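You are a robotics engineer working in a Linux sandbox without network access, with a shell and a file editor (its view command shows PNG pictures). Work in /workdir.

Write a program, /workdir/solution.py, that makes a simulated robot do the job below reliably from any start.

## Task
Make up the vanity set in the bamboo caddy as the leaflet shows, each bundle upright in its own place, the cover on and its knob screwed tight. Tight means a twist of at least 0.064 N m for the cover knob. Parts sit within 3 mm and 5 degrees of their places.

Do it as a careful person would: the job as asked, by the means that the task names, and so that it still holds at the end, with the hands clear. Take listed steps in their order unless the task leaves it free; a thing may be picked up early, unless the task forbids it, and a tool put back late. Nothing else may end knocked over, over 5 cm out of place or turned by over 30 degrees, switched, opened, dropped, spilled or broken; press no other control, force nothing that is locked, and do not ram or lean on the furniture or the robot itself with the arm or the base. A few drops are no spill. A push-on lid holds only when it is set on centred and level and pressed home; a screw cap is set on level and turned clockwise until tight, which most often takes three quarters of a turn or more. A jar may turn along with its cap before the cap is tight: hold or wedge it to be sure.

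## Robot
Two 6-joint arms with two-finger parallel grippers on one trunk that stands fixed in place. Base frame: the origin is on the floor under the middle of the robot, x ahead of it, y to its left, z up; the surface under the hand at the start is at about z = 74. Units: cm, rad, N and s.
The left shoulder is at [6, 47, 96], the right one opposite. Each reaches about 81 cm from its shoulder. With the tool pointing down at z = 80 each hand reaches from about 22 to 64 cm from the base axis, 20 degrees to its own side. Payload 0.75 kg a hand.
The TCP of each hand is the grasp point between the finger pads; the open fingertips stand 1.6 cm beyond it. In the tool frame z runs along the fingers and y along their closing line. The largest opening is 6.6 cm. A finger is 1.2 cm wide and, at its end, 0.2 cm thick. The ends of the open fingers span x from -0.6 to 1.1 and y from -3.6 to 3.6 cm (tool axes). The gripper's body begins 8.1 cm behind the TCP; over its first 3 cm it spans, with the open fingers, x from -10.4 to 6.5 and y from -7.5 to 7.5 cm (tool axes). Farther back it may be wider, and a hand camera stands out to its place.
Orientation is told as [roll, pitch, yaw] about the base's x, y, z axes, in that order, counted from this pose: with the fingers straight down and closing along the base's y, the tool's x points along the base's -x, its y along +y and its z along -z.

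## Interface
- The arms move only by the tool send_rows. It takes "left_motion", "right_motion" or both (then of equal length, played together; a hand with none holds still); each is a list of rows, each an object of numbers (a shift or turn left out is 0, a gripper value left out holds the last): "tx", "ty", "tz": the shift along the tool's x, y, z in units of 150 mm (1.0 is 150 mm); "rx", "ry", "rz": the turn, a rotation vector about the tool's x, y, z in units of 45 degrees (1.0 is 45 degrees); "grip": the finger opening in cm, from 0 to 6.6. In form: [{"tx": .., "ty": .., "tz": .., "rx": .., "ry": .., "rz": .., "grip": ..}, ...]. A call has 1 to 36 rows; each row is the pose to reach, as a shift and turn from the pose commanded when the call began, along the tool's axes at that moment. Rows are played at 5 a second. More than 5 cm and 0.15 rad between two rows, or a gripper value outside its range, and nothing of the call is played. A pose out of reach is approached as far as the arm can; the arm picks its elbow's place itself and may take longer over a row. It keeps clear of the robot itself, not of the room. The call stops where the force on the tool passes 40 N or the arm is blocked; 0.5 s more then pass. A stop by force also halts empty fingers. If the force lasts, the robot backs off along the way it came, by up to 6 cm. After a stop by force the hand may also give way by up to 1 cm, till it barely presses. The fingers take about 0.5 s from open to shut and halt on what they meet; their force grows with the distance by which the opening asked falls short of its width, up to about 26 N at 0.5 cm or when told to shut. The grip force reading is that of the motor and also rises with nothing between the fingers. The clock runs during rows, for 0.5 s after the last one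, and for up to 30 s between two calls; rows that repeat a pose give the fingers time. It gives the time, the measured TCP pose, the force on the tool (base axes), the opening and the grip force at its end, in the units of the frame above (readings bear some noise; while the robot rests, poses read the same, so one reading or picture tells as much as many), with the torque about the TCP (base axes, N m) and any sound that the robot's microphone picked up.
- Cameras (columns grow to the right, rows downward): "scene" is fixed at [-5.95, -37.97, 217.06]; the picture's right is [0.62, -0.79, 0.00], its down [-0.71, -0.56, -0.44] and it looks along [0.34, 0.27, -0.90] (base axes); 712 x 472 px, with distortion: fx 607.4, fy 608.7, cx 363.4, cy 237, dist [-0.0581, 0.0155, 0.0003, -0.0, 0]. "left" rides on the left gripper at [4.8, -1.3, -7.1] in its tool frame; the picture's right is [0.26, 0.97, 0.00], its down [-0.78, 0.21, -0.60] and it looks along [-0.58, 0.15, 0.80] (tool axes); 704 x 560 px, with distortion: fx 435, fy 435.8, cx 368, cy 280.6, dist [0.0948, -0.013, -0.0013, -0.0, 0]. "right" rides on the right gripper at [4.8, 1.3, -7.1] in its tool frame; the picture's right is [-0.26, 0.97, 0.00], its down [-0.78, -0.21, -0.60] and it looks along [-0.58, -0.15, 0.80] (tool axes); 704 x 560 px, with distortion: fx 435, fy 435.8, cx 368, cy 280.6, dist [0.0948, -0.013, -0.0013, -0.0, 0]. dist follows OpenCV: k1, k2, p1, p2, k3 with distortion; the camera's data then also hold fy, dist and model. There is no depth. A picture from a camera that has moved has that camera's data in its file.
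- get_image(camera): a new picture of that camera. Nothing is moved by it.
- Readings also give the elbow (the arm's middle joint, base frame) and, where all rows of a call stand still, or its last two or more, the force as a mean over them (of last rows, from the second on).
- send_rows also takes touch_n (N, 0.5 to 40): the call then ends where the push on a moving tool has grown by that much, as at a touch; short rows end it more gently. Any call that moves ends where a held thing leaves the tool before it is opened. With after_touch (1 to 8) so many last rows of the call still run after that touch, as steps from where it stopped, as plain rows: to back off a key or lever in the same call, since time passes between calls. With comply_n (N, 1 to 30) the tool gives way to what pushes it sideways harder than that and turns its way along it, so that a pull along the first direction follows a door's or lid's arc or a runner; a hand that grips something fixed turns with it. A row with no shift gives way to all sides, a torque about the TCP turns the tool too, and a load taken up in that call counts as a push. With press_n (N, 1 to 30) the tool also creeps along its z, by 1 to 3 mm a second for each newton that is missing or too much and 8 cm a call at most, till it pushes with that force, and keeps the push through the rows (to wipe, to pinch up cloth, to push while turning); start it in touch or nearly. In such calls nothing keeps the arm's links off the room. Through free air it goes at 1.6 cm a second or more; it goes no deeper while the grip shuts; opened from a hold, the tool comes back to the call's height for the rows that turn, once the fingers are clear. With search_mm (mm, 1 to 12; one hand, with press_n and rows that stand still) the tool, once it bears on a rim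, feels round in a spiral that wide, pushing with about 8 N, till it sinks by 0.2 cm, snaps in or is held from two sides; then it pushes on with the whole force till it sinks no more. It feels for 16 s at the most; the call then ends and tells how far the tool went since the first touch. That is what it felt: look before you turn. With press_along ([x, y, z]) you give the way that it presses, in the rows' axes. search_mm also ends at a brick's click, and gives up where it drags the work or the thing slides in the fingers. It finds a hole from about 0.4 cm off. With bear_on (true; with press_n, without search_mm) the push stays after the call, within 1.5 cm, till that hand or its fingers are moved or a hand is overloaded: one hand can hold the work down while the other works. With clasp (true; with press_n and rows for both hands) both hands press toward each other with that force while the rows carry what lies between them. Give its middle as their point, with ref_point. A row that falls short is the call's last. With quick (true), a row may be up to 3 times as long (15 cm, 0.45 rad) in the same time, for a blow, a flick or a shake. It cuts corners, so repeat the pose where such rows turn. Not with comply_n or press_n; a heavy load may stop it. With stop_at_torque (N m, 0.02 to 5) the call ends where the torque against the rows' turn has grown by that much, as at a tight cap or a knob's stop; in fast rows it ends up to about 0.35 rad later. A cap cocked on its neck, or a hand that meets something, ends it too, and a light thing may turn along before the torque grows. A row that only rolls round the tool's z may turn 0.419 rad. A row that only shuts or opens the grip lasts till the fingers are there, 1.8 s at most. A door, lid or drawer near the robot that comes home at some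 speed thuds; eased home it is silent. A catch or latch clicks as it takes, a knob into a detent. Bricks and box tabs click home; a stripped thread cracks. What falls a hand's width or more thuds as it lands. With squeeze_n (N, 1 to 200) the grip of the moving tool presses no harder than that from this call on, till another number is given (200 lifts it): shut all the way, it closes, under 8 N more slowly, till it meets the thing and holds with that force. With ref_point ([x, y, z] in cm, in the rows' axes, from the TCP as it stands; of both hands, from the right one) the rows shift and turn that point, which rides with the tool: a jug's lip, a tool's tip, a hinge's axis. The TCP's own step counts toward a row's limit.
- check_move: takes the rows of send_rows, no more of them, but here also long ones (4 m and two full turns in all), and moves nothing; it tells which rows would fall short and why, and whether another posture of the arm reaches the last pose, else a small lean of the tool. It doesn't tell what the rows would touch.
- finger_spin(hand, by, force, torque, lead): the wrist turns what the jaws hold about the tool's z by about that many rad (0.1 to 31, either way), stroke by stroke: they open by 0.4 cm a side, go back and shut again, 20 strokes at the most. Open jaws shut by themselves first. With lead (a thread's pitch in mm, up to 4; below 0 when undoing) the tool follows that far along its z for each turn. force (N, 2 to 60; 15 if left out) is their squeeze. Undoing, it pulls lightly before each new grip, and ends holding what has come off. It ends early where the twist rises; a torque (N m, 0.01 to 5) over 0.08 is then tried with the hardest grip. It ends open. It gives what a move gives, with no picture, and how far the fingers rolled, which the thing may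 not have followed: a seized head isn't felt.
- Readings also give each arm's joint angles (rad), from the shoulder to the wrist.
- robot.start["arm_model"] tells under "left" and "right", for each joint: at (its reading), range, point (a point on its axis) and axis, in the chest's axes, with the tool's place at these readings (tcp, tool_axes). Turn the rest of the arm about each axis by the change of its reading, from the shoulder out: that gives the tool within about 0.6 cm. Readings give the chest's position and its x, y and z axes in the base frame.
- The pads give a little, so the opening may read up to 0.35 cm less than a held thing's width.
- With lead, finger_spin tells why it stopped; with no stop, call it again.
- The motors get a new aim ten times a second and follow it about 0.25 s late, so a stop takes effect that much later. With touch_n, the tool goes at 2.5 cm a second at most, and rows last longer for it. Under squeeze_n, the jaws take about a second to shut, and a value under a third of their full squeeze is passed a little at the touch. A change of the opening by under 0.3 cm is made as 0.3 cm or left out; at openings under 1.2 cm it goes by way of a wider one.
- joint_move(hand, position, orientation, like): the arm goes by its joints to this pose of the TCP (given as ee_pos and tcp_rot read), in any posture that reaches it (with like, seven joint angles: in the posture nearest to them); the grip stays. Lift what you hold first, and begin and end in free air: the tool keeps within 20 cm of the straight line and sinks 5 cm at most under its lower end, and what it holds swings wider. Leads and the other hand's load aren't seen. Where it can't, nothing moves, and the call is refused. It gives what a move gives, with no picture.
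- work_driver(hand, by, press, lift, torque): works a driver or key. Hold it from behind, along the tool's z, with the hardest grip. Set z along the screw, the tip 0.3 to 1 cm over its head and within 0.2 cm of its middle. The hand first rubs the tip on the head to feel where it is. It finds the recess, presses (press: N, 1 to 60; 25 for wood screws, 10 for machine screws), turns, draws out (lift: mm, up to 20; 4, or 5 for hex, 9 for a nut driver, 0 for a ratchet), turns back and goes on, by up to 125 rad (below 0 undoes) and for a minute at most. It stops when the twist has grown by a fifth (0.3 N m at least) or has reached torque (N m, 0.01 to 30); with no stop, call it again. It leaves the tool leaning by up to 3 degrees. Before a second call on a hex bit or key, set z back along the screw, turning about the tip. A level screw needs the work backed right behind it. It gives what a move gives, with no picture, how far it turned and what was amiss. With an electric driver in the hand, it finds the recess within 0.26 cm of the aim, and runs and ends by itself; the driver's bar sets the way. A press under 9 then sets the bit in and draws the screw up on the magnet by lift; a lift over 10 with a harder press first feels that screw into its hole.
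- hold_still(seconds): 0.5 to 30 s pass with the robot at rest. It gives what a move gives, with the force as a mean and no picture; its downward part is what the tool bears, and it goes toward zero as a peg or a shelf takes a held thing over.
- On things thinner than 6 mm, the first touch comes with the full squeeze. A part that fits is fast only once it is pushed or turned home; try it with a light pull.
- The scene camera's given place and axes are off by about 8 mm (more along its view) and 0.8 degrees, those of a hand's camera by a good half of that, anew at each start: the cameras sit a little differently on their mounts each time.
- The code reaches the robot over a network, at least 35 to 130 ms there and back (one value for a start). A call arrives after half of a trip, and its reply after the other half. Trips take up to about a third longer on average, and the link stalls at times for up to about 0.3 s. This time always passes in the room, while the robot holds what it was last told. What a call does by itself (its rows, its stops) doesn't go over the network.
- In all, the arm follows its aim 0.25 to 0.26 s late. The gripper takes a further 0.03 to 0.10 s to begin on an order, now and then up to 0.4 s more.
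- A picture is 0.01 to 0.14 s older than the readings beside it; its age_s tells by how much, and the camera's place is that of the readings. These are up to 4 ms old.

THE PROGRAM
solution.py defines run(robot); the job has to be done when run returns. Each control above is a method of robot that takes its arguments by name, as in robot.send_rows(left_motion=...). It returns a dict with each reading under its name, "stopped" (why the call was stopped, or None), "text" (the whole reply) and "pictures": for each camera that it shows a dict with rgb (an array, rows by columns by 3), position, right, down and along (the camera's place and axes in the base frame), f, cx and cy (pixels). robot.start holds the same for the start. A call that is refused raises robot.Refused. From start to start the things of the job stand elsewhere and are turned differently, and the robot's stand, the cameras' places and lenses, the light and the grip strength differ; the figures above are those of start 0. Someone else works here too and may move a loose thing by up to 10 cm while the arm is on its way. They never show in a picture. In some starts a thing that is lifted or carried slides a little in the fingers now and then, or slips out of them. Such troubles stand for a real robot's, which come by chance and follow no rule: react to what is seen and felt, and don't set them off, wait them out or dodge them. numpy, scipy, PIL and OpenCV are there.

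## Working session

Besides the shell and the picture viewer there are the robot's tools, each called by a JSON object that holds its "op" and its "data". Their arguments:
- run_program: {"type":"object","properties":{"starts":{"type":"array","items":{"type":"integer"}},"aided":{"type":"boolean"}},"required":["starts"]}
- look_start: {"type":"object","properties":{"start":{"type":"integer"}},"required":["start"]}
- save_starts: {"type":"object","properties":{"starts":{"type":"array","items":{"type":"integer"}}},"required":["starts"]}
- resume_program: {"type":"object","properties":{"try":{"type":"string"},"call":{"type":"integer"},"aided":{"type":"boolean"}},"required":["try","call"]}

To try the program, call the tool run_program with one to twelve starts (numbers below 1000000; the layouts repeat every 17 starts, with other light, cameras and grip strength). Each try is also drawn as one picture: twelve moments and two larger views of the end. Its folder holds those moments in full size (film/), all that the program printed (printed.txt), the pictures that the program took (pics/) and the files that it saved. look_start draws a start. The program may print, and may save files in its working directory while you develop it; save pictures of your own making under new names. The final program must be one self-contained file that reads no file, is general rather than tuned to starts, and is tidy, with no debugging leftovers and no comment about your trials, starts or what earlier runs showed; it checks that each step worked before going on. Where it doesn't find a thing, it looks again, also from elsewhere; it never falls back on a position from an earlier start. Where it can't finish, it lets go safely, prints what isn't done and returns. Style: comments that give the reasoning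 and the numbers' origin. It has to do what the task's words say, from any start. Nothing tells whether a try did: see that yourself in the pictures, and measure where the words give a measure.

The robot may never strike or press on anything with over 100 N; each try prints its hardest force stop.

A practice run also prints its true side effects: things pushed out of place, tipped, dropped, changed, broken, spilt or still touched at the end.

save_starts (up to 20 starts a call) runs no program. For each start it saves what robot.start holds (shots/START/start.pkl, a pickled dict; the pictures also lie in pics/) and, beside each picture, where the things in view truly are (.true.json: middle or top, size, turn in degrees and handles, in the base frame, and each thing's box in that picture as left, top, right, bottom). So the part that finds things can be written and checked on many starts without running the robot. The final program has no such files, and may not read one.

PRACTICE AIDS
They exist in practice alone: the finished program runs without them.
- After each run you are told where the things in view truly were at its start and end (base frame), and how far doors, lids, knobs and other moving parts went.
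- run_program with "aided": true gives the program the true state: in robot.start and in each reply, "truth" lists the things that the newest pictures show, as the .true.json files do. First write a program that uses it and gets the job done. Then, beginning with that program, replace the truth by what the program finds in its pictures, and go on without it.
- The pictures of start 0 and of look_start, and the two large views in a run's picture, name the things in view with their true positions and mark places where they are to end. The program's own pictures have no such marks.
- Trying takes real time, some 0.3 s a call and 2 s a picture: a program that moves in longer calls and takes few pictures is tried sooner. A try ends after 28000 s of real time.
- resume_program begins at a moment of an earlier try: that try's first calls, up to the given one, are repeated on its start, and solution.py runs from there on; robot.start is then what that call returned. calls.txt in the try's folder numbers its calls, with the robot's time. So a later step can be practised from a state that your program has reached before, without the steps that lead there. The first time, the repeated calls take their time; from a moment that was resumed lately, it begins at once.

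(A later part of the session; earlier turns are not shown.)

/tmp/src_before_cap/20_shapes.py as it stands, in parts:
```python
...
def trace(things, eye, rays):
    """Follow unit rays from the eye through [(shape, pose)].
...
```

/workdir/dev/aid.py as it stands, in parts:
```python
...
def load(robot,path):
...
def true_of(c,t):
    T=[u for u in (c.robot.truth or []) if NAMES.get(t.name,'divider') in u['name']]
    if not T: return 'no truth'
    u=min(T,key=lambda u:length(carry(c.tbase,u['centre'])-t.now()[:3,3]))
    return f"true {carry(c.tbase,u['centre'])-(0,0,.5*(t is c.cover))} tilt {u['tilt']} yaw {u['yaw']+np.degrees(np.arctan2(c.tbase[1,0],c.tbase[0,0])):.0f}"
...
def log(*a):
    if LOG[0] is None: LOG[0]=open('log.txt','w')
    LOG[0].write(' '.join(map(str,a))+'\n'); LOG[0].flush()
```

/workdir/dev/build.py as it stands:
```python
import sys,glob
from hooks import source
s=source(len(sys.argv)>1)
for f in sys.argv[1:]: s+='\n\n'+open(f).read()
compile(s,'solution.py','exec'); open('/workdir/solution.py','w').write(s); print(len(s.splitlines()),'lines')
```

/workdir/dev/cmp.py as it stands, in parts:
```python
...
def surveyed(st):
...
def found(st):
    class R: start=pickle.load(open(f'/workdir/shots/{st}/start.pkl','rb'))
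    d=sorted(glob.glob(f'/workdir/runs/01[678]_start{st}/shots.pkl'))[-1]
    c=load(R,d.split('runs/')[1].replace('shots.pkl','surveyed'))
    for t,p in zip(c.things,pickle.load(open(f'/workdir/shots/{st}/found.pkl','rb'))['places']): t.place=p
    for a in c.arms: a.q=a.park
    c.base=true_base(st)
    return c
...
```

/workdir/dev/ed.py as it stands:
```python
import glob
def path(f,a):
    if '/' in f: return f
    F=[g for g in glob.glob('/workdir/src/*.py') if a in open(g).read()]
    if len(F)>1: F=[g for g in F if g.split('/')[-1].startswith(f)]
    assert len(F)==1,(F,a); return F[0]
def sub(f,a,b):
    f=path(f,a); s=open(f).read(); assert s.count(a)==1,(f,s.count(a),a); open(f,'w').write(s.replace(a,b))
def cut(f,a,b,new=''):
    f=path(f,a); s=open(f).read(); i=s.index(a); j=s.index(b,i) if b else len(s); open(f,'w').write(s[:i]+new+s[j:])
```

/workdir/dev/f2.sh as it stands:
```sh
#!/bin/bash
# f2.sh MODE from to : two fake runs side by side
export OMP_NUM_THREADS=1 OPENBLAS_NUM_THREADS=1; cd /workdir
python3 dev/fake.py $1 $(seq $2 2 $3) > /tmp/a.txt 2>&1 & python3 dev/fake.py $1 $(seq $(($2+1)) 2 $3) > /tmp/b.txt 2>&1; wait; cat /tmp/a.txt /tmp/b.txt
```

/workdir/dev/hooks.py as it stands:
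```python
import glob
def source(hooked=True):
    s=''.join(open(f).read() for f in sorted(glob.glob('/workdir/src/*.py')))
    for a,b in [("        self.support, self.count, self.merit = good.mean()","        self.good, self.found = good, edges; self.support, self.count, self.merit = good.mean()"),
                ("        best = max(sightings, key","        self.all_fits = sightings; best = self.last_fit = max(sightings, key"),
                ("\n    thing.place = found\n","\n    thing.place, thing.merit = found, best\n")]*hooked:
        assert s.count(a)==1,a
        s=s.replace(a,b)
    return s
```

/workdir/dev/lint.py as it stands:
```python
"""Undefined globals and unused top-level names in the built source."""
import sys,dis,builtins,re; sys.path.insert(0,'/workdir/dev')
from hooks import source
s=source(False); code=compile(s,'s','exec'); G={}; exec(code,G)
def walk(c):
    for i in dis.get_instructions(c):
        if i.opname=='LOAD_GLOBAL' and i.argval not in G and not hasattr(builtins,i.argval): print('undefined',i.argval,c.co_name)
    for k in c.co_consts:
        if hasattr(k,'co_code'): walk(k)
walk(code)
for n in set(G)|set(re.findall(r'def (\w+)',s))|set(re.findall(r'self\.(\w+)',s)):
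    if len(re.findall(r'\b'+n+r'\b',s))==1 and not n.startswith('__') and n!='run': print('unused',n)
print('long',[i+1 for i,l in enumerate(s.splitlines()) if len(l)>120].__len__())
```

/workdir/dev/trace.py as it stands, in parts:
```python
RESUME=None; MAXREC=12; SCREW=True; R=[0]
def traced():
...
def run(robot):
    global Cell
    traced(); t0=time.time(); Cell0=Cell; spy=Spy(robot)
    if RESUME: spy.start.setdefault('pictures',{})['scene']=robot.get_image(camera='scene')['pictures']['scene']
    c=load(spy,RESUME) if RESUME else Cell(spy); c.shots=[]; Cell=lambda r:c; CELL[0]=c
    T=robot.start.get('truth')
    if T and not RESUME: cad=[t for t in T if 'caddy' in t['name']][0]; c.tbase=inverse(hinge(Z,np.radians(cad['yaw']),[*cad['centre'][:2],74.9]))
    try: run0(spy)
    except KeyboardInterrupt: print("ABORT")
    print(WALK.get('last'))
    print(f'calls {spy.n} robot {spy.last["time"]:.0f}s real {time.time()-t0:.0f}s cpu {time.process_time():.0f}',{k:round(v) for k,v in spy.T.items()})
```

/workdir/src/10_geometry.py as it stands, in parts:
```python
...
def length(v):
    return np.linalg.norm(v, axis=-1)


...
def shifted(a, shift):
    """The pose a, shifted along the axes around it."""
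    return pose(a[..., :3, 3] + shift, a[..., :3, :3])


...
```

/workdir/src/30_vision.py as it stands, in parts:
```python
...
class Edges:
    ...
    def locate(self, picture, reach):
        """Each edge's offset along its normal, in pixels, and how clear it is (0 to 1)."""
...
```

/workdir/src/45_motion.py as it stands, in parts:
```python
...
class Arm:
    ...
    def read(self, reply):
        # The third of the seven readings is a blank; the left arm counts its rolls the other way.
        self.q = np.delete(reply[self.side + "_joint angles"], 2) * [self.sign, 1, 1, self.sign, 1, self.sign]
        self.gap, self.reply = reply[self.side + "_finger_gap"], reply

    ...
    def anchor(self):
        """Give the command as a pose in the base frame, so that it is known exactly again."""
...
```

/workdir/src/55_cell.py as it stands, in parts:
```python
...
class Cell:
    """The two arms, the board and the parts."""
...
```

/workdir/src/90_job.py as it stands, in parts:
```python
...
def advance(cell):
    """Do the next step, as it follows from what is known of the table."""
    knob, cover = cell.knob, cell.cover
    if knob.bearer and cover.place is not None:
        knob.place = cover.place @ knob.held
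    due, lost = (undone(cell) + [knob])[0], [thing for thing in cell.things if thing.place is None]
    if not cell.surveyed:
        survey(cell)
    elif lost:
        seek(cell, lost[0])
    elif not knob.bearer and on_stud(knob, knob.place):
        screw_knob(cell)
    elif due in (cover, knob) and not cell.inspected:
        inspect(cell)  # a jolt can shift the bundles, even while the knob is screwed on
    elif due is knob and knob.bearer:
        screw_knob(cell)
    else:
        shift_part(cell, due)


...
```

```bash
cd /workdir && export OMP_NUM_THREADS=1 OPENBLAS_NUM_THREADS=1; cat > dev/reg_cover2.py <<'E'
import sys,time,re; sys.path.insert(0,'/workdir/dev')
from cmp import *
for st in range(int(sys.argv[1]),17,2):
    c,V,T=surveyed(st)
    for t,p in zip(c.things,pickle.load(open(f'/workdir/shots/{st}/found.pkl','rb'))['places']): t.place=p
    P=T['cover']; c.cover.place=None; ok=locate(c,c.cover,V); Q=c.cover.place
    print(st,ok,'%.2f'%c.cover.merit, ok and 'd %.2f z %.2f/%.2f yaw %.2f'%(length((P-Q)[:3,3]),P[2,2],Q[2,2],abs(P[:3,0]@Q[:3,0])),flush=True)
E
(timeout 570 python3 dev/reg_cover2.py 0 > /tmp/a.txt 2>&1 &  timeout 570 python3 dev/reg_cover2.py 1 > /tmp/b.txt 2>&1; wait); cat /tmp/a.txt /tmp/b.txt; dev/f2.sh 0 0 16; python3 dev/lint.py
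```

```text
0 True 0.53 d 0.05 z 1.00/1.00 yaw 1.00
2 True 0.58 d 0.13 z 1.00/1.00 yaw 1.00
4 True 0.55 d 0.12 z 1.00/1.00 yaw 1.00
6 True 0.49 d 0.12 z 1.00/1.00 yaw 1.00
8 True 0.60 d 0.02 z 0.99/0.99 yaw 1.00
10 True 0.58 d 0.17 z 1.00/1.00 yaw 1.00
12 True 0.49 d 0.14 z 1.00/1.00 yaw 1.00
14 True 0.47 d 0.07 z 1.00/1.00 yaw 1.00
16 True 0.46 d 0.11 z 1.00/1.00 yaw 1.00
1 True 0.57 d 0.07 z 1.00/1.00 yaw 1.00
3 True 0.57 d 0.11 z 1.00/1.00 yaw 1.00
5 True 0.53 d 0.14 z 1.00/1.00 yaw 1.00
7 True 0.50 d 0.23 z 1.00/1.00 yaw 1.00
9 True 0.54 d 0.21 z 1.00/1.00 yaw 1.00
11 True 0.51 d 0.18 z 1.00/1.00 yaw 1.00
13 True 0.52 d 0.20 z 1.00/1.00 yaw 1.00
15 True 0.50 d 0.25 z 1.00/1.00 yaw 1.00
0 r0,0,-0.2/30 | OK  [715s 15s]
2 l0,0,3.6/50 glide3.7 l0,0,-0.2/38 | OK  [769s 10s]
4 r0,0,3.6/35 glide3.0 r0,0,-0.2/30 | OK  [716s 9s]
6 l0,0,3.6/20 glide3.0 l0,0,-0.2/10 | OK  [743s 15s]
8 r0,0,-0.9/19 l0,0,-0.2/10 | OK  [777s 10s]
10 r0,0,-0.2/30 | OK  [726s 7s]
12 r0,0,3.6/50 glide3.7 r0,0,-0.2/30 | OK  [803s 11s]
14 l0,0,-0.9/10 l0,0,-0.2/0 | OK  [766s 17s]
16 r0,0,3.6/35 glide3.0 l0,0,-0.2/30 | OK  [745s 29s]
1 r0,0,3.6/50 glide3.7 l0,0,-0.2/30 | OK  [755s 9s]
3 l0,0,-0.2/38 | OK  [651s 6s]
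5 l0,0,-0.2/30 | OK  [651s 6s]
7 r0,0,-0.2/38 | OK  [650s 6s]
9 r0,0,3.6/35 glide3.7 r0,0,-0.2/20 | OK  [803s 16s]
11 l0,0,-0.2/10 | OK  [657s 5s]
13 r0,0,-0.2/30 | OK  [658s 5s]
15 l0,0,-0.2/20 | OK  [658s 5s]
long 0
```

```bash
cd /workdir && dev/f2.sh j 0 16; cat dev/lint.py
```

```text
0 r0,0,-0.2/30 jolt5.7 r0,0,-0.2/10 r0,0,-0.2/10 | OK  [882s 18s]
2 l0,0,3.6/50 glide3.7 l0,0,-0.2/38 jolt5.7 r0,0,-0.2/30 r0,0,-0.2/30 | OK  [928s 13s]
4 r0,0,3.6/35 glide3.0 r0,0,-0.2/30 jolt2.0 r0,0,-0.2/10 r0,0,-0.2/10 | OK  [856s 11s]
6 l0,0,3.6/20 glide3.0 l0,0,-0.2/10 jolt5.7 l0,0,-0.2/10 l0,0,-0.2/10 | OK  [912s 19s]
8 r0,0,-0.9/19 l0,0,-0.2/10 jolt2.0 l0,0,-0.2/0 l0,0,-0.2/0 | OK  [937s 13s]
10 r0,0,-0.2/30 jolt5.7 r0,0,-0.2/10 r0,0,-0.2/10 | OK  [890s 9s]
12 r0,0,3.6/50 glide3.7 r0,0,-0.2/30 jolt5.7 r0,0,-0.2/30 r0,0,-0.2/30 | OK  [961s 14s]
14 l0,0,-0.9/10 l0,0,-0.2/0 jolt5.7 l0,0,-0.2/0 l0,0,-0.2/0 | OK  [921s 20s]
16 r0,0,3.6/35 glide3.0 l0,0,-0.2/30 jolt2.0 r0,0,-0.2/10 r0,0,-0.2/10 | OK  [906s 34s]
1 r0,0,3.6/50 glide3.7 l0,0,-0.2/30 jolt2.0 l0,0,-0.2/30 l0,0,-0.2/30 | OK  [889s 11s]
3 l0,0,-0.2/38 jolt2.0 l0,0,-0.2/20 l0,0,-0.2/20 | OK  [781s 8s]
5 l0,0,-0.2/30 jolt2.0 l0,0,-0.2/10 l0,0,-0.2/10 | OK  [814s 8s]
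7 r0,0,-0.2/38 jolt5.7 r0,0,-0.2/10 r0,0,-0.2/10 | OK  [813s 8s]
9 r0,0,3.6/35 glide3.7 r0,0,-0.2/20 jolt5.7 r0,0,-0.2/20 r0,0,-0.2/20 | OK  [954s 18s]
11 l0,0,-0.2/10 jolt2.0 l0,0,-0.2/10 l0,0,-0.2/10 | OK  [786s 7s]
13 r0,0,-0.2/30 jolt5.7 l0,0,-0.2/0 l0,0,-0.2/0 | OK  [806s 8s]
15 l0,0,-0.2/20 jolt2.0 l0,0,-0.2/0 l0,0,-0.2/0 | OK  [795s 7s]
"""Undefined globals and unused top-level names in the built source."""
import sys,dis,builtins,re; sys.path.insert(0,'/workdir/dev')
from hooks import source
s=source(False); code=compile(s,'s','exec'); G={}; exec(code,G)
def walk(c):
    for i in dis.get_instructions(c):
        if i.opname=='LOAD_GLOBAL' and i.argval not in G and not hasattr(builtins,i.argval): print('undefined',i.argval,c.co_name)
    for k in c.co_consts:
        if hasattr(k,'co_code'): walk(k)
walk(code)
for n in set(G)|set(re.findall(r'def (\w+)',s))|set(re.findall(r'self\.(\w+)',s)):
    if len(re.findall(r'\b'+n+r'\b',s))==1 and not n.startswith('__') and n!='run': print('unused',n)
print('long',[i+1 for i,l in enumerate(s.splitlines()) if len(l)>120].__len__())
```

```bash
cd /workdir && for r in 170004 170008; do cat runs/045_start$r/printed.txt | head -20; grep -n scene runs/045_start$r/calls.txt | cut -c1-120; done; python3 - <<'E'
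s=open('dev/trace.py').read()
s=s.replace("""    c=load(spy,RESUME) if RESUME else Cell(spy);""","""    fresh=not RESUME and len(spy.start.get('pictures') or {})<3
    if fresh: spy.start['pictures']={k:robot.get_image(camera=k)['pictures'][k] for k in ('scene','left','right')}
    c=load(spy,RESUME) if RESUME else Cell(spy);""")
s=s.replace("""    T=robot.start.get('truth')
""","""    T=robot.start.get('truth')
    if fresh:
        T=robot.get_image(camera='scene').get('truth')
        for a in c.arms: a.anchor()
""")
open('dev/trace.py','w').write(s)
E
python3 dev/build.py dev/aid.py dev/trace.py
```

```text
stopped in row 12 (right hand): the held thing left the tool; the commanded pose is now the measured one
the cover is not found
the cover is not where it was
the fingers missed the cover
the cover does not go down
the cover does not go down
the cover does not go down
the fingers missed the cover
the cover is not where it was
The vanity set is made up.
stopped in row 7 (right hand): the held thing left the tool; the commanded pose is now the measured one
the knob does not go on the stud
the knob does not go on the stud
the knob does not go on the stud
the cover is not where it was
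the cover is not where it was
the cover is not where it was
the cover is not where it was
the cover is not where it was
the fingers missed the cover
the cover is not where it was
Not done: cover, knob.
2575 lines
```

```bash
cd /workdir && sed -n '305,330p' runs/045_start170004/calls.txt | cut -c1-150; echo; sed -n '292,315p' runs/045_start170008/calls.txt | cut -c1-150; ls runs/045_start170004/pics | grep scene | head -20;  ls runs/045_start170008/pics | grep scene | head
```

```text
305 576.5 s send_rows
306 579.0 s send_rows
307 580.6 s send_rows
308 581.6 s send_rows
309 584.0 s send_rows
310 588.3 s send_rows
311 592.9 s send_rows
312 593.0 s get_image
313 596.6 s send_rows
314 596.7 s get_image
315 600.0 s send_rows
316 600.1 s get_image
317 604.3 s send_rows
318 604.4 s get_image
319 608.6 s send_rows
320 608.7 s get_image
321 614.1 s send_rows
322 614.2 s get_image
323 618.2 s send_rows
324 618.3 s get_image
325 621.0 s send_rows
326 621.2 s get_image
327 624.1 s send_rows
328 624.2 s get_image
329 631.7 s send_rows
330 631.8 s get_image

292 549.8 s send_rows
293 550.8 s send_rows
294 553.2 s send_rows
295 556.2 s send_rows
296 557.6 s send_rows
297 560.8 s send_rows
298 564.8 s send_rows
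299 565.1 s get_image
300 568.6 s send_rows
301 568.7 s get_image
302 573.0 s send_rows
303 573.0 s get_image
304 577.6 s send_rows
305 577.7 s get_image
306 581.6 s send_rows
307 581.7 s get_image
308 587.0 s send_rows
309 587.0 s get_image
310 594.2 s send_rows
311 598.3 s send_rows
312 598.4 s get_image
313 610.4 s send_rows
314 615.4 s send_rows
315 615.4 s get_image
000_scene.json
000_scene.png
004_scene.json
004_scene.png
005_scene.json
005_scene.png
352_scene.json
352_scene.png
362_scene.json
362_scene.png
396_scene.json
396_scene.png
539_scene.json
539_scene.png
567_scene.json
567_scene.png
628_scene.json
628_scene.png
659_scene.json
659_scene.png
000_scene.json
000_scene.png
004_scene.json
004_scene.png
005_scene.json
005_scene.png
337_scene.json
337_scene.png
488_scene.json
488_scene.png
```

{"op": "resume_program", "data": {"try": "045_start170004", "call": 311, "aided": true}}

```text
start 170004: the program crashed; ended at 595 s after 6 calls; force stops 0; side effects: none; picture: runs/046_start170004/film.png
truly, at the start (base frame, cm): divider middle [49.6, -22.0, 78.5], turned -94.0 degrees; divider middle [49.1, -27.9, 78.5], turned -94.0 degrees; pink swab bundle middle [43.6, 16.3, 78.6], turned 67.0 degrees; blue banded pad stack middle [57.1, 8.2, 78.3], turned 138.0 degrees; black swab bundle middle [32.2, -13.0, 78.6], turned -31.0 degrees; clear cover middle [60.6, -7.3, 78.3], turned -75.0 degrees; cover knob middle [34.3, -2.3, 76.2], turned -131.0 degrees; bamboo caddy middle [45.7, -6.6, 76.9], turned -94.0 degrees; vanity set kitting board middle [46.7, -6.7, 75.2], turned -94.0 degrees
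truly, at the end (base frame, cm): divider middle [45.5, -9.1, 78.8], turned -95.0 degrees; divider middle [45.8, -4.2, 78.8], turned -94.0 degrees; pink swab bundle middle [45.7, -1.8, 79.2], turned 74.0 degrees; blue banded pad stack middle [45.5, -6.5, 78.9], turned 48.0 degrees; black swab bundle middle [45.0, -11.6, 79.2], turned -105.0 degrees; clear cover middle [58.5, -7.0, 78.2], turned -98.0 degrees; cover knob middle [34.3, -2.3, 76.2], turned -131.0 degrees
Traceback (most recent call last):
  File "solution.py", line 2571, in run
    if T and not RESUME: cad=[t for t in T if 'caddy' in t['name']][0]; c.tbase=inverse(hinge(Z,np.radians(cad['yaw']),[*cad['centre'][:2],74.9]))
                             ~~~~~~~~~~~~~~~~~~~~~~~~~~~~~~~~~~~~~~^^^
IndexError: list index out of range
```

```bash
cd /workdir && python3 - <<'E'
s=open('dev/trace.py').read()
s=s.replace("""    if T and not RESUME: cad=""","""    if fresh: T=[dict(name='caddy',centre=CAD[:2],yaw=CAD[2])]
    if T and not RESUME: cad=""")
s=s.replace("RESUME=None;","CAD=(45.7,-6.6,-94); RESUME=None;")
open('dev/trace.py','w').write(s)
E
python3 dev/build.py dev/aid.py dev/trace.py
```

```text
2576 lines
```

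{"op": "resume_program", "data": {"try": "045_start170004", "call": 311, "aided": true}}

```text
start 170004: the program ran to its end; ended at 868 s after 104 calls; force stops 0; side effects: none; picture: runs/047_start170004/film.png
truly, at the start (base frame, cm): divider middle [49.6, -22.0, 78.5], turned -94.0 degrees; divider middle [49.1, -27.9, 78.5], turned -94.0 degrees; pink swab bundle middle [43.6, 16.3, 78.6], turned 67.0 degrees; blue banded pad stack middle [57.1, 8.2, 78.3], turned 138.0 degrees; black swab bundle middle [32.2, -13.0, 78.6], turned -31.0 degrees; clear cover middle [60.6, -7.3, 78.3], turned -75.0 degrees; cover knob middle [34.3, -2.3, 76.2], turned -131.0 degrees; bamboo caddy middle [45.7, -6.6, 76.9], turned -94.0 degrees; vanity set kitting board middle [46.7, -6.7, 75.2], turned -94.0 degrees
truly, at the end (base frame, cm): divider middle [45.5, -9.1, 78.8], turned -95.0 degrees; divider middle [45.8, -4.2, 78.8], turned -94.0 degrees; pink swab bundle middle [45.7, -1.8, 79.2], turned 74.0 degrees; blue banded pad stack middle [45.5, -6.5, 78.9], turned 48.0 degrees; black swab bundle middle [45.0, -11.6, 79.2], turned -105.0 degrees; clear cover middle [58.5, -7.0, 78.2], turned -98.0 degrees; cover knob middle [34.3, -2.3, 76.2], turned -131.0 degrees
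no arm can move the left divider as needed
no arm can move the left divider as needed
no arm can move the left divider as needed
no arm can move the left divider as needed
no arm can move the left divider as needed
no arm can move the left divider as needed
Not done: left divider, right divider, pink bundle, pad stack, black bundle, cover, knob.
['pin 2,-3/74', 'blu -1,-2/48', 'bla 0,-3/-105']
calls 100 robot 868s real 455s cpu 76 {'joint_move': 3, 'send_rows': 301, 'get_image': 72}
```

```bash
cd /workdir && grep -v '^     #' runs/047_start170004/log.txt | head -40 | cut -c1-200
```

```text
== advance  #2 t595
== locate left divider #38 t677
  -> 0.29 [ 2.33 -0.04  3.9 ] tilt(0.0,0.0) yaw -7.0
== locate right divider #38 t677
  -> 0.21 LOST
== locate pink bundle #38 t677
  -> 0.33 [-4.77 -0.26  4.35] tilt(0.0,0.0) yaw 0.0
== locate pad stack #38 t677
  -> 0.54 [-0.16 -0.18  4.05] tilt(0.0,0.0) yaw 0.0
== locate black bundle #38 t677
  -> 0.31 [ 5.02 -0.35  4.35] tilt(0.0,0.0) yaw 0.0
== locate knob #38 t677
  -> 0.52 [ -3.49 -11.62   1.3 ] tilt(0.0,-0.0) yaw 72.9
== locate cover #38 t677
  -> 0.51 [-0.5  13.06  3.75] tilt(1.5,20.7) yaw -4.2
== advance  #38 t677
== seek right divider #38 t677
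== locate right divider #47 t724
  -> 0.36 [-2.45 -0.03  3.9 ] tilt(0.0,0.0) yaw 0.5
== advance  #47 t724
== plan left divider #47 t724
  -> NONE
== plan left divider #47 t724
  -> right 0.9 w4.3 10d 10d goal
== plan right divider #47 t724
  -> NONE
== plan left divider #47 t724
  -> NONE
== plan left divider #47 t724
  -> NONE
== plan left divider #47 t724
  -> NONE
== plan left divider #47 t724
  -> NONE
== plan left divider #47 t724
  -> NONE
!! no arm can move the left divider as needed
== recover  #47 t724
== advance  #47 t724
== seek left divider #47 t724
```

View /workdir/runs/047_start170004/film.png

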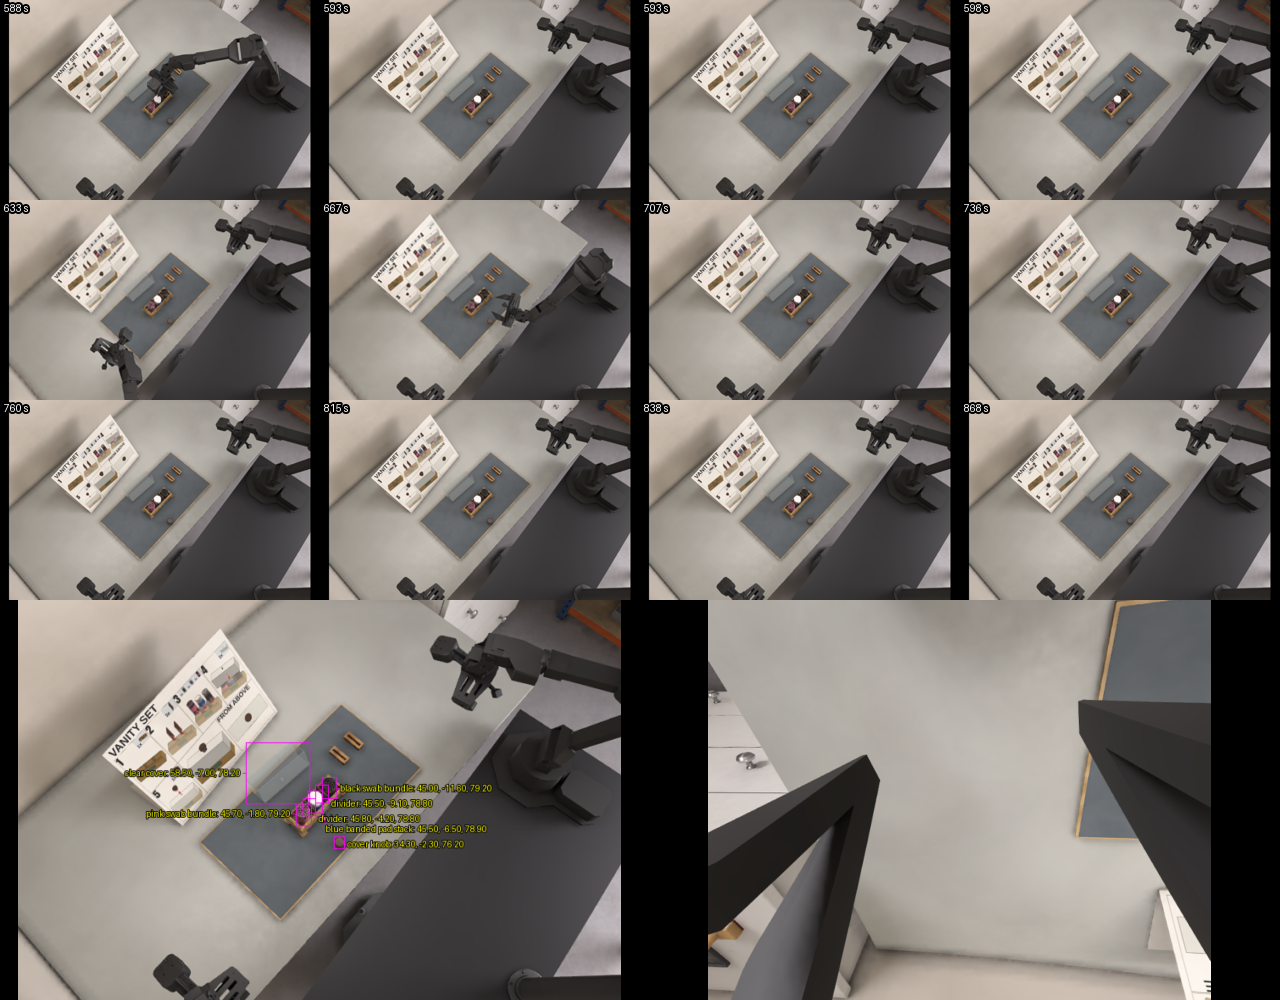

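```bash
cd /workdir && python3 - <<'E'
import sys; sys.path.insert(0,'dev')
from ed import *
sub('90','''        knob.place = cover.place @ knob.held
''','''        knob.place = cover.place @ knob.held
    for divider, twin in (cell.dividers, cell.dividers[::-1]):  # they are alike, so a search can mix them up
        if divider.place is not None and length((divider.place - twin.goal)[:3, 3]) < 1:
            divider.place, divider.last, twin.place = twin.place, twin.last, divider.place
''')
E
python3 dev/build.py dev/aid.py dev/trace.py
```

```text
2579 lines
```

{"op": "resume_program", "data": {"try": "045_start170004", "call": 311, "aided": true}}

```text
start 170004: the program ran to its end; ended at 1577 s after 442 calls; force stops 0; side effects: none; picture: runs/048_start170004/film.png
truly, at the start (base frame, cm): divider middle [49.6, -22.0, 78.5], turned -94.0 degrees; divider middle [49.1, -27.9, 78.5], turned -94.0 degrees; pink swab bundle middle [43.6, 16.3, 78.6], turned 67.0 degrees; blue banded pad stack middle [57.1, 8.2, 78.3], turned 138.0 degrees; black swab bundle middle [32.2, -13.0, 78.6], turned -31.0 degrees; clear cover middle [60.6, -7.3, 78.3], turned -75.0 degrees; cover knob middle [34.3, -2.3, 76.2], turned -131.0 degrees; bamboo caddy middle [45.7, -6.6, 76.9], turned -94.0 degrees; vanity set kitting board middle [46.7, -6.7, 75.2], turned -94.0 degrees
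truly, at the end (base frame, cm): divider middle [45.5, -9.2, 78.8], turned -95.0 degrees; divider middle [45.8, -4.2, 78.8], turned -94.0 degrees; pink swab bundle middle [46.1, -1.8, 79.2], turned 74.0 degrees; blue banded pad stack middle [45.6, -6.7, 78.9], turned 49.0 degrees; black swab bundle middle [45.3, -11.7, 79.2], turned -105.0 degrees; clear cover middle [45.6, -6.7, 81.5], turned -94.0 degrees; cover knob middle [45.6, -6.7, 85.2], turned -86.0 degrees
The vanity set is made up.
['pin 1,2/74', 'blu 0,0/49', 'bla 0,0/-105']
calls 438 robot 1577s real 1812s cpu 90 {'joint_move': 2, 'send_rows': 1564, 'get_image': 157}
```

```bash
cd /workdir && grep -v '^     #' runs/048_start170004/log.txt | grep -v '^v\|advance' | cut -c1-170 | head -90; grep '^v.*cover' runs/048_start170004/log.txt | cut -c1-220
```

```text
== locate left divider #37 t680
  -> 0.17 LOST
== locate right divider #37 t680
  -> 0.17 LOST
== locate pink bundle #37 t680
  -> 0.30 [-4.8  -0.28  4.35] tilt(0.0,0.0) yaw 0.0
== locate pad stack #37 t680
  -> 0.44 [-0.1  -0.2   3.94] tilt(-0.9,0.6) yaw -0.0
== locate black bundle #37 t680
  -> 0.26 LOST
== locate knob #37 t680
  -> 0.52 [ -3.49 -11.62   1.3 ] tilt(0.0,-0.0) yaw -13.3
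== locate cover #37 t680
  -> 0.34 [-0.35 13.07  3.75] tilt(1.8,20.6) yaw -5.0
== seek left divider #37 t680
== locate left divider #46 t726
  -> 0.30 [ 2.52 -0.01  3.9 ] tilt(0.0,0.0) yaw 1.0
== seek left divider #46 t726
== locate left divider #56 t747
  -> 0.14 LOST
== locate left divider #88 t823
  -> 0.39 [-2.43 -0.01  3.9 ] tilt(0.0,0.0) yaw 0.4
== seek black bundle #88 t823
== locate black bundle #97 t845
  -> 0.33 [ 4.97 -0.29  4.35] tilt(0.0,0.0) yaw 0.0
== plan pink bundle #97 t845
  -> right 0.6 w3.7 20d 20d goal
== take pink bundle #97 t845
WALK #105 cad0 z76.9 pin 1,-1/74^ blu -2,-1/49 bla 0,-2/-105 cover (78.2, 160)
WALK #106 cad0 z76.9 pin 1,-1/74^ blu -2,-1/49 bla 0,-2/-105 cover (78.2, 160)
== plan pink bundle #107 t872
  -> right 0.3 w3.7 20d 20d goal
== put pink bundle #107 t872
== insert_bundle pink bundle #107 t872
== seen_at_rest pink bundle #129 t902
== seen_at_rest pink bundle #132 t905
== plan pad stack #134 t905
  -> right 0.7 w3.7 9d 10d goal
== take pad stack #134 t905
== plan pad stack #144 t929
  -> right 0.6 w3.7 9d 10d goal
== put pad stack #144 t929
== insert_bundle pad stack #144 t929
== seen_at_rest pad stack #164 t959
== seen_at_rest pad stack #167 t963
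== plan black bundle #169 t963
  -> right 0.0 w3.7 0d 0d goal
== take black bundle #169 t963
WALK #177 cad0 z76.9 pin 1,1/74 blu 0,-1/49 bla 0,-1/-105 cover (78.2, 160)
== plan black bundle #179 t988
  -> right 0.0 w3.7 1u 0d goal
== put black bundle #179 t988
== insert_bundle black bundle #179 t988
== seen_at_rest black bundle #201 t1017
== seen_at_rest black bundle #204 t1021
== inspect  #206 t1021
== plan cover #212 t1042
  -> right 16.1 w5.8 49u 45d stop [12.   -7.5   8.07] tilt(28.6,49.6) yaw 60.0
== take cover #212 t1042
== plan cover #222 t1067
  -> right 12.8 w5.8 48u 45d stop [12.   -7.5   8.07] tilt(28.6,49.6) yaw 60.0
== put cover #222 t1067
== set_down cover #222 t1067
== seen_at_rest cover #234 t1094
== plan cover #236 t1094
  -> right 2.8 w5.8 60u 30d goal
== take cover #236 t1094
== plan cover #246 t1120
  -> right 1.0 w5.8 60u 30d goal
== put cover #246 t1120
== seat_cover cover #246 t1120
== seen_at_rest cover #267 t1155
== plan knob #269 t1155
  -> right 0.1 w2.75 10u 10u goal
== take knob #269 t1155
== plan knob #279 t1176
  -> right 0.1 w2.75 10u 10u goal
== put knob #279 t1176
== start_knob knob #279 t1176
== seen_at_rest knob #302 t1210
== screw_knob  #304 t1210
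== best_stroke  #304 t1210
  -> right lean 0 span 150
  -> tight False
== inspect  #392 t1458
== screw_knob  #397 t1471
== best_stroke  #397 t1471
  -> right lean 0 span 150
  -> tight True
== inspect  #427 t1545
v027 #215 cover ok1 B0.8 T145/0.99 S0.51 d0.11/1 [-0.45 13.12  3.75] tilt(1.4,20.6) yaw -4.1 | true [-0.49 12.8   2.8 ] tilt 160 yaw -4
v028 #217 cover ok0 B0.8 T147/0.94 S0.51 d0.01/0 [-0.44 13.11  3.74] tilt(1.3,20.4) yaw -4.2 | true [-0.49 12.8   2.8 ] tilt 160 yaw -4
v029 #227 cover ok0 B0.8 T162/0.93 B0.8 T76/0.67 S0.39 S0.36 d0.25/2 [12.11 -7.66 10.15] tilt(28.9,49.4) yaw 59.7 | true [12.44 -7.25  9.7 ] tilt 88 yaw 228
v030 #232 cover ok1 B0.8 T166/0.56 B0.8 T62/0.52 S0.27 S0.38 d0.30/4 [11.9  -7.17  8.12] tilt(25.1,51.5) yaw 64.0 | true [12.32 -7.06  7.6 ] tilt 90 yaw 176
v031 #236 cover ok2 B0.8 T79/0.95 B0.8 T195/0.79 S0.26 S0.38 d0.34/1 [12.13 -7.41  8.11] tilt(28.1,49.9) yaw 60.6 | true [12.42 -7.05  7.6 ] tilt 90 yaw -61
v032 #239 cover ok0 B0.7 T183/0.49 S0.68 d0.03/0 [12.16 -7.4   8.11] tilt(28.2,49.9) yaw 60.5 | true [12.42 -7.05  7.6 ] tilt 90 yaw -61
v033 #241 cover ok0 B0.8 T183/0.46 S0.66 d0.04/0 [12.15 -7.45  8.12] tilt(28.2,49.9) yaw 60.5 | true [12.42 -7.05  7.6 ] tilt 90 yaw -61
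v034 #251 cover ok0 B0.7 T151/0.85 B0.9 T118/0.42 S0.53 S0.78 d0.58/1 [ 0.15 -0.19 11.57] tilt(-0.7,-0.8) yaw 0.1 | true [ 0.11 -0.19 11.6 ] tilt 0 yaw 0
v035 #255 cover ok1 B0.7 T143/0.90 B0.7 T116/0.66 S0.58 S0.55 d0.03/1 [-0.01 -0.12  7.84] tilt(0.7,-0.2) yaw -0.0 | true [ 0.01 -0.1   7.9 ] tilt 1 yaw 0
v036 #264 cover ok0 B0.7 T136/0.88 B0.5 T115/0.50 S0.52 S0.29 d0.01/0 [-0.02  0.03  6.11] tilt(-0.2,-0.0) yaw 0.3 | true [0.  0.  6.2] tilt 1 yaw 0
v037 #269 cover ok0 B0.7 T198/0.86 B0.6 T127/0.97 S0.40 S0.16 d0.07/1 [-0.09  0.04  6.09] tilt(-0.1,-0.7) yaw 0.0 | true [0.  0.  6.1] tilt 0 yaw 0
```

View /workdir/runs/048_start170004/film.png

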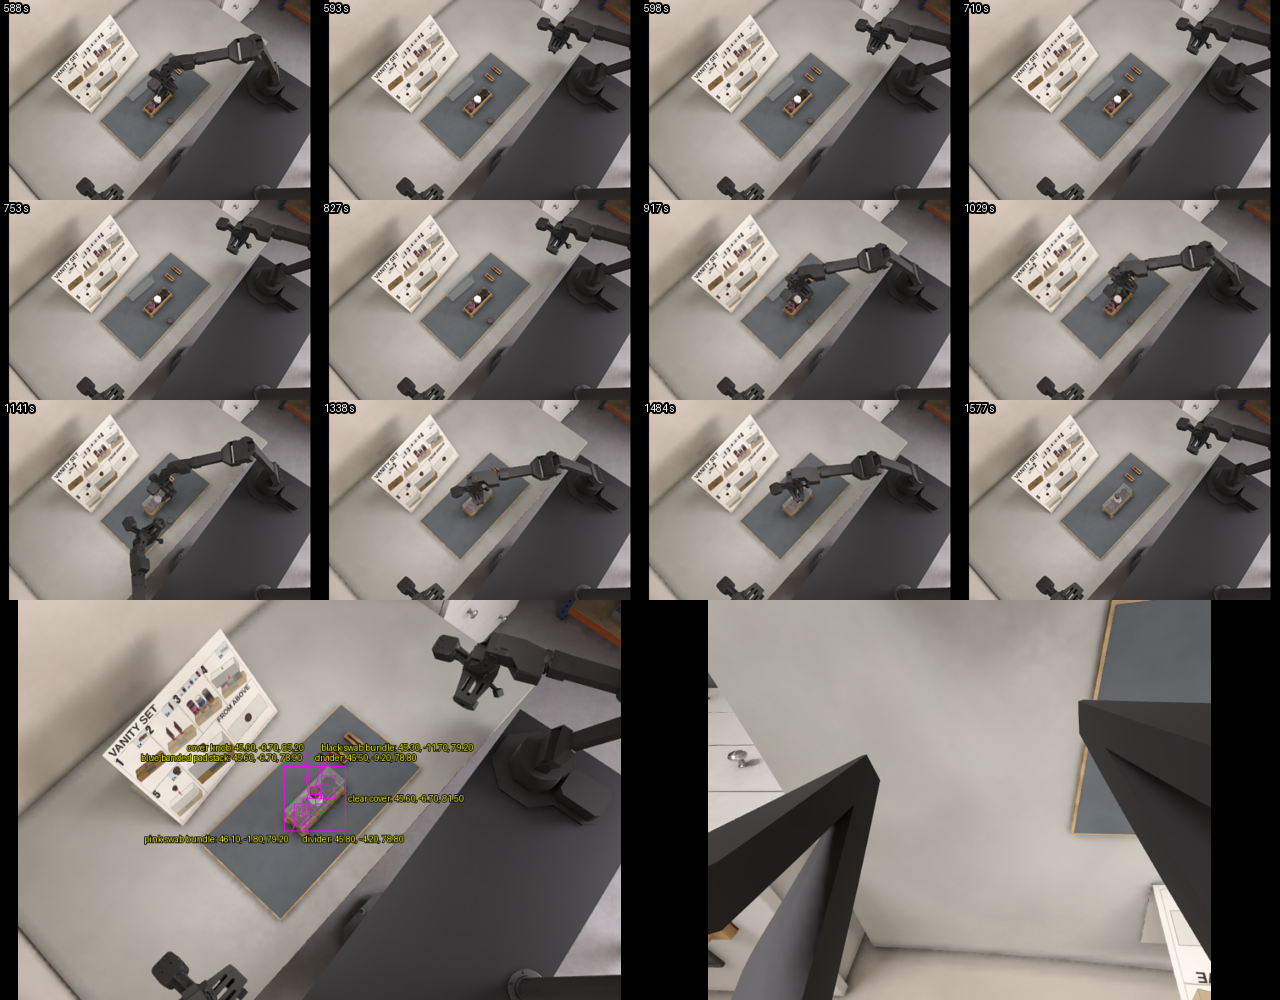

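```bash
cd /workdir && ls runs/048_start170004/*.ck; grep -n ' 115[45]\.' runs/048_start170004/calls.txt; head -3 runs/048_start170004/calls.txt; cat dev/force.py; grep -n -A26 '== start_knob' runs/048_start170004/log.txt | cut -c1-200
```

```text
runs/048_start170004/at134.ck
runs/048_start170004/at169.ck
runs/048_start170004/at206.ck
runs/048_start170004/at212.ck
runs/048_start170004/at236.ck
runs/048_start170004/at269.ck
runs/048_start170004/at304.ck
runs/048_start170004/at37.ck
runs/048_start170004/at392.ck
runs/048_start170004/at397.ck
runs/048_start170004/at427.ck
runs/048_start170004/at46.ck
runs/048_start170004/at88.ck
runs/048_start170004/at97.ck
582:582 1154.9 s send_rows
583:583 1155.0 s get_image
584:584 1155.2 s get_image
1 3.7 s send_rows
2 6.5 s send_rows
3 6.6 s get_image
inspect0=inspect; FORCED=[]
def inspect(c):
    inspect0(c)
    if c.knob.bearer and not FORCED:
        FORCED.append(1); b=c.bundles[0]
        if all(in_place(c,t) for t in c.bundles): b.place=shifted(b.goal,.27*unit((b.place-b.goal)[:3,3]*(1,1,0)))
295:== start_knob knob #279 t1176
296-     #280 r n19 q2 1.06 lag[ 3  8 20  1 -4  3] F[-3. -4.  0.] M-0.05 gap 2.69 [ 0.01  0.09 12.6 ] tilt(0.4,-0.0) yaw 89.9 
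297-     #281 l n21 q2 1.42 lag[ 7  2 25  6 -2  0] F[-4.  3. -2.] M0.01 gap 6.60 [-19.91  -4.34  27.73] 
298-v040 #283 knob ok2 B0.8 T152/0.57 B0.6 T20/0.90 d0.33/1 [-0.   -0.03 12.91] tilt(1.1,0.2) yaw 89.6 | true [ 0.01 -0.1  12.9 ] tilt 1 yaw 6
299-     #284 r n6 q2 1.05 lag[-6  8 11  7 -3 -6] F[ 0. -2.  1.] M0.03 gap 2.69 [-0.37  0.21 12.14] tilt(1.0,-0.4) yaw -89.9 
300-     #285 r n5 q2 1.07 lag[-3 11  7  1 -3  0] F[-1. -2.  1.] M0.01 gap 2.69 [ 0.02 -0.11 11.54] tilt(-0.2,-0.0) yaw 89.9 
301-     #286 r n3 q2 1.06 lag[ 6 11 19 -1 -1  4] F[-4. -4.  0.] M-0.07 gap 2.69 [-0.01 -0.09 11.62] tilt(-0.1,0.1) yaw -90.0 
302-     #287 r n3 q2 1.06 lag[ 6 11 19 -1 -1  4] F[-4. -4. -0.] M-0.03 gap 2.69 [-0.01 -0.09 11.62] tilt(-0.1,0.1) yaw -90.0 
303-     #288 r n3 q2 1.06 lag[ 6 11 19 -1 -1  4] F[-5. -3. -0.] M-0.01 gap 2.69 [-0.01 -0.09 11.62] tilt(-0.1,0.1) yaw -90.0 
304-v041 #290 knob ok0 B0.8 T11/1.00 B0.6 T152/0.56 d0.00/0 [-0.01 -0.09 11.62] tilt(-0.0,0.2) yaw 89.9 | true [ 0.01 -0.1  11.6 ] tilt 1 yaw 7
305-     #291 r n3 q2 1.05 lag[ 4 13 10  3  7  5] F[-3. -4.  1.] M-0.06 gap 2.69 [-0.1   0.16 11.79] tilt(0.2,-0.2) yaw 89.9 
306-     #292 r n3 q2 1.06 lag[-4 39  0  0  0  3] F[ 4.  4. -2.] M0.0 gap 2.69 [-0.1   0.09 11.6 ] tilt(0.1,-0.3) yaw -89.8 
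307-     #293 r n3 q2 1.06 lag[-4 39  0 -2 -1 -4] F[ 5.  4. -1.] M0.02 gap 2.69 [-0.08  0.03 11.58] tilt(0.0,-0.1) yaw -89.9 
308-     #294 r n3 q2 1.06 lag[-4 39  0 -3 -1 -4] F[ 5.  5. -1.] M0.05 gap 2.69 [-0.08  0.03 11.58] tilt(0.0,-0.1) yaw -89.9 
309-     #295 r n3 q2 1.06 lag[-4 39 -1 -3 -1 -5] F[ 5.  4. -2.] M0.06 gap 2.69 [-0.08  0.03 11.58] tilt(0.0,-0.1) yaw -89.9 
310-     #296 r n8 q2 1.07 lag[-4  5 -4  0  6 -9] F[ 1. -1.  5.] M0.01 gap 2.69 [-0.2   0.03 11.13] tilt(0.5,-0.2) yaw -89.7 
311-     #297 r n2 q2 1.07 lag[-2  8  0 -7  3  0] F[-0. -2.  2.] M0.01 gap 2.69 [-0.09 -0.14 10.88] tilt(0.2,0.3) yaw -89.8 
312-v042 #299 knob ok0 B0.7 T0/0.00 B0.5 T149/0.58 d0.02/0 [-0.08 -0.14 10.9 ] tilt(0.3,-0.1) yaw -89.7 | true [-0.09 -0.21 10.9 ] tilt 1 yaw 8
313-     #300 r n1 q2 1.07 lag[-2 16  2  2  6  0] F[-1. -2. -1.] M0.02 gap 2.69 [-0.11 -0.19 10.95] tilt(0.3,0.0) yaw -89.8 
314-     #301 r n3 q2 1.08 lag[-2 16  6 -1 -2  2] F[1. 0. 0.] M0.01 gap 4.59 [-0.11  0.04 11.06] 
315-     #302 r n13 q2 0.98 lag[-7 39 16  3  0  4] F[ 0.  1. -2.] M0.0 gap 4.59 [-0.13 -1.21 18.31] 
316-== seen_at_rest knob #302 t1210
317-v043 #304 knob ok0 B0.8 T116/0.82 B0.3 T127/0.80 d0.17/1 [-0.05 -0.04 10.92] tilt(0.6,0.3) yaw 89.2 | true [-0.09 -0.11 10.9 ] tilt 0 yaw 8
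318-== advance  #304 t1210
319-== screw_knob  #304 t1210
320-== best_stroke  #304 t1210
321-  -> right lean 0 span 150
```

```bash
cd /workdir && cat > dev/force2.py <<'E'
RESUME='048_start170004/at269'
start0=start_knob; on0=on_stud; TRY=[0,0]
def start_knob(c,t,goal):
    TRY[0]+=1; TRY[1]=TRY[0]==2
    start0(c,t,shifted(goal,np.array([.6,0,0])) if TRY[0]==1 else goal)
def on_stud(k,p):
    if TRY[1]: TRY[1]=0; return False
    return on0(k,p)
lifts0=lifts_cover
def lifts_cover(c,k):
    r=lifts0(c,k); log('== LIFTS',r,true_of(c,c.cover),true_of(c,k)); return r
E
python3 dev/build.py dev/aid.py dev/trace.py dev/force2.py
```

```text
2592 lines
```

{"op": "resume_program", "data": {"try": "048_start170004", "call": 584, "aided": true}}

```text
start 170004: the program ran to its end; ended at 1632 s after 212 calls; force stops 0; side effects: none; picture: runs/049_start170004/film.png
truly, at the start (base frame, cm): divider middle [49.6, -22.0, 78.5], turned -94.0 degrees; divider middle [49.1, -27.9, 78.5], turned -94.0 degrees; pink swab bundle middle [43.6, 16.3, 78.6], turned 67.0 degrees; blue banded pad stack middle [57.1, 8.2, 78.3], turned 138.0 degrees; black swab bundle middle [32.2, -13.0, 78.6], turned -31.0 degrees; clear cover middle [60.6, -7.3, 78.3], turned -75.0 degrees; cover knob middle [34.3, -2.3, 76.2], turned -131.0 degrees; bamboo caddy middle [45.7, -6.6, 76.9], turned -94.0 degrees; vanity set kitting board middle [46.7, -6.7, 75.2], turned -94.0 degrees
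truly, at the end (base frame, cm): divider middle [45.5, -9.2, 78.8], turned -94.0 degrees; divider middle [45.8, -4.2, 78.8], turned -94.0 degrees; pink swab bundle middle [46.0, -1.8, 79.2], turned 75.0 degrees; blue banded pad stack middle [45.6, -6.7, 78.9], turned 50.0 degrees; black swab bundle middle [45.2, -11.7, 79.2], turned -104.0 degrees; clear cover middle [45.6, -6.7, 81.5], turned -93.0 degrees; cover knob middle [45.6, -6.7, 85.2], turned -79.0 degrees
the knob does not go on the stud
The vanity set is made up.
['pin 1,1/75', 'blu 0,0/50', 'bla 0,-1/-104']
calls 480 robot 1632s real 972s cpu 15 {'send_rows': 923, 'get_image': 34}
```

```bash
cd /workdir && grep -B4 -A7 'LIFTS' runs/049_start170004/log.txt | cut -c1-210; grep 'WALK\|tight' runs/049_start170004/log.txt
```

```text
     #299 r n8 q2 1.12 lag[ 2  1  2  1 -3 -6] F[-1. -0.  4.] M0.02 gap 2.69 [ 0.59  0.21 11.07] tilt(0.5,-0.5) yaw -90.0 
     #300 r n2 q2 1.12 lag[ -2   4  -4 -12  -1   1] F[2. 1. 6.] M0.05 gap 2.65 [ 0.63  0.19 11.07] tilt(0.4,-0.4) yaw 90.0 
v008 #302 knob ok0 B0.7 T15/1.00 B0.6 T145/0.55 d0.21/3 [ 0.64  0.09 11.25] tilt(3.8,0.4) yaw 89.9 | true [ 0.6   0.04 11.3 ] tilt 5 yaw 14
     #303 r n7 q2 1.10 lag[-4 40 15  4  0  9] F[-0.  0. -2.] M-0.02 gap 2.65 [ 0.66  0.02 12.56] tilt(3.9,0.8) yaw 89.4 
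== LIFTS False true [ 0.01 -0.1   6.1 ] tilt 0 yaw 0 true [ 0.61 -0.16 12.6 ] tilt 5 yaw 14
     #306 r n6 q2 1.08 lag[-4 37 15 -1 -2  5] F[ 2.  2. -2.] M-0.02 gap 2.65 [ 0.63  0.02 13.56] tilt(3.9,0.8) yaw 89.4 
!! the knob does not go on the stud
== start_knob knob #306 t1221
     #307 r n5 q2 0.98 lag[-6 13  8  3  7 -5] F[-5. -5. -0.] M0.0 gap 2.65 [ 0.04  0.03 12.59] tilt(-0.2,0.1) yaw -89.9 
v009 #309 knob ok0 B0.8 T10/1.00 B0.6 T145/0.62 d0.04/1 [ 0.02  0.03 12.63] tilt(0.8,0.0) yaw -89.7 | true [ 0.   0.  12.7] tilt 1 yaw 14
     #310 r n5 q2 0.97 lag[-7 10  6  4  2 -7] F[-1. -1.  1.] M-0.01 gap 2.65 [-0.17  0.19 12.03] tilt(0.5,-0.3) yaw -89.8 
     #311 r n3 q2 0.98 lag[-7 13  5  4 -5 -5] F[1. 0. 1.] M0.07 gap 2.65 [ 0.03  0.05 11.44] tilt(0.1,0.0) yaw -89.9 
--
     #322 r n8 q2 0.99 lag[ 5  8 -1 -3  4 -4] F[-2. -1.  3.] M0.04 gap 2.65 [ 0.04  0.07 10.84] tilt(0.0,-0.2) yaw 90.0 
     #323 r n2 q2 0.99 lag[ -2   6  -4 -13  -1   1] F[2. 1. 6.] M0.07 gap 2.65 [ 0.02  0.03 10.83] tilt(0.1,-0.1) yaw 89.9 
v011 #325 knob ok0 B0.7 T0/0.00 B0.5 T145/0.67 d0.02/0 [ 0.02  0.02 10.85] tilt(0.3,-0.1) yaw -89.7 | true [ 0.11 -0.09 10.9 ] tilt 0 yaw 14
     #326 r n7 q2 0.96 lag[-4 46 12  4  4  8] F[ 1.  1. -3.] M-0.03 gap 2.65 [ 0.14 -0.06 11.92] tilt(-0.1,0.5) yaw 89.9 
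== LIFTS True true [ 0.21 -0.09  7.2 ] tilt 1 yaw 0 true [ 0.11 -0.09 12.  ] tilt 1 yaw 14
     #329 r n7 q2 0.99 lag[-5 11  0  8  8 -5] F[-1. -2.  1.] M0.01 gap 2.65 [ 0.04 -0.09 10.94] tilt(0.2,0.1) yaw -89.7 
     #330 r n1 q2 0.99 lag[-4 16  2  3  2  0] F[ 0. -1.  2.] M0.01 gap 2.65 [ 0.04 -0.09 10.94] tilt(0.3,0.1) yaw -89.9 
     #331 r n3 q2 0.99 lag[-4 16  4 -1  6  2] F[-2. -2. -0.] M0.05 gap 4.56 [ 0.22  0.07 10.9 ] 
     #332 r n13 q2 0.84 lag[-5 42 17 -4 -2  7] F[ 0. -0. -3.] M0.0 gap 4.56 [-0.45 -1.24 17.99] 
== seen_at_rest knob #332 t1252
v012 #334 knob ok0 B0.8 T130/0.81 B0.2 T123/0.85 d0.09/0 [ 0.12 -0.05 10.87] tilt(0.4,0.3) yaw 89.9 | true [ 0.11 -0.19 10.9 ] tilt 0 yaw 14
== advance  #334 t1252
WALK #362 cad0 z76.9 pin -0,1/75 blu 0,-1/49 bla -1,-2/-105 cover (81.5, 0)
WALK #376 cad0 z76.9 pin 1,1/74 blu 1,-1/49 bla 0,-1/-105 cover (81.5, 1)
WALK #404 cad0 z76.9 pin -0,-0/75 blu 0,-1/50 bla -1,-2/-105 cover (81.5, 0)
WALK #409 cad0 z76.9 pin 1,1/75 blu 1,-1/50 bla 0,-1/-105 cover (81.5, 0)
  -> tight False
WALK #466 cad0 z76.9 pin 1,1/74 blu 0,0/49 bla 0,-1/-105 cover (81.5, 0)
  -> tight True
```

```bash
cd /workdir && ls runs/045_start170000 runs/045_start170000/film | head -40; mkdir -p dev/bak/v050 && cp src/* dev/bak/v050/ && python3 dev/lint.py && python3 dev/build.py dev/aid.py dev/trace.py
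```

```text
runs/045_start170000:
calls.txt
film
film.png
pics
printed.txt
solution.py

runs/045_start170000/film:
00_0s.png
01_33s.png
02_60s.png
03_130s.png
04_184s.png
05_240s.png
06_337s.png
07_431s.png
08_598s.png
09_827s.png
10_918s.png
11_1056s.png
long 0
2579 lines
```

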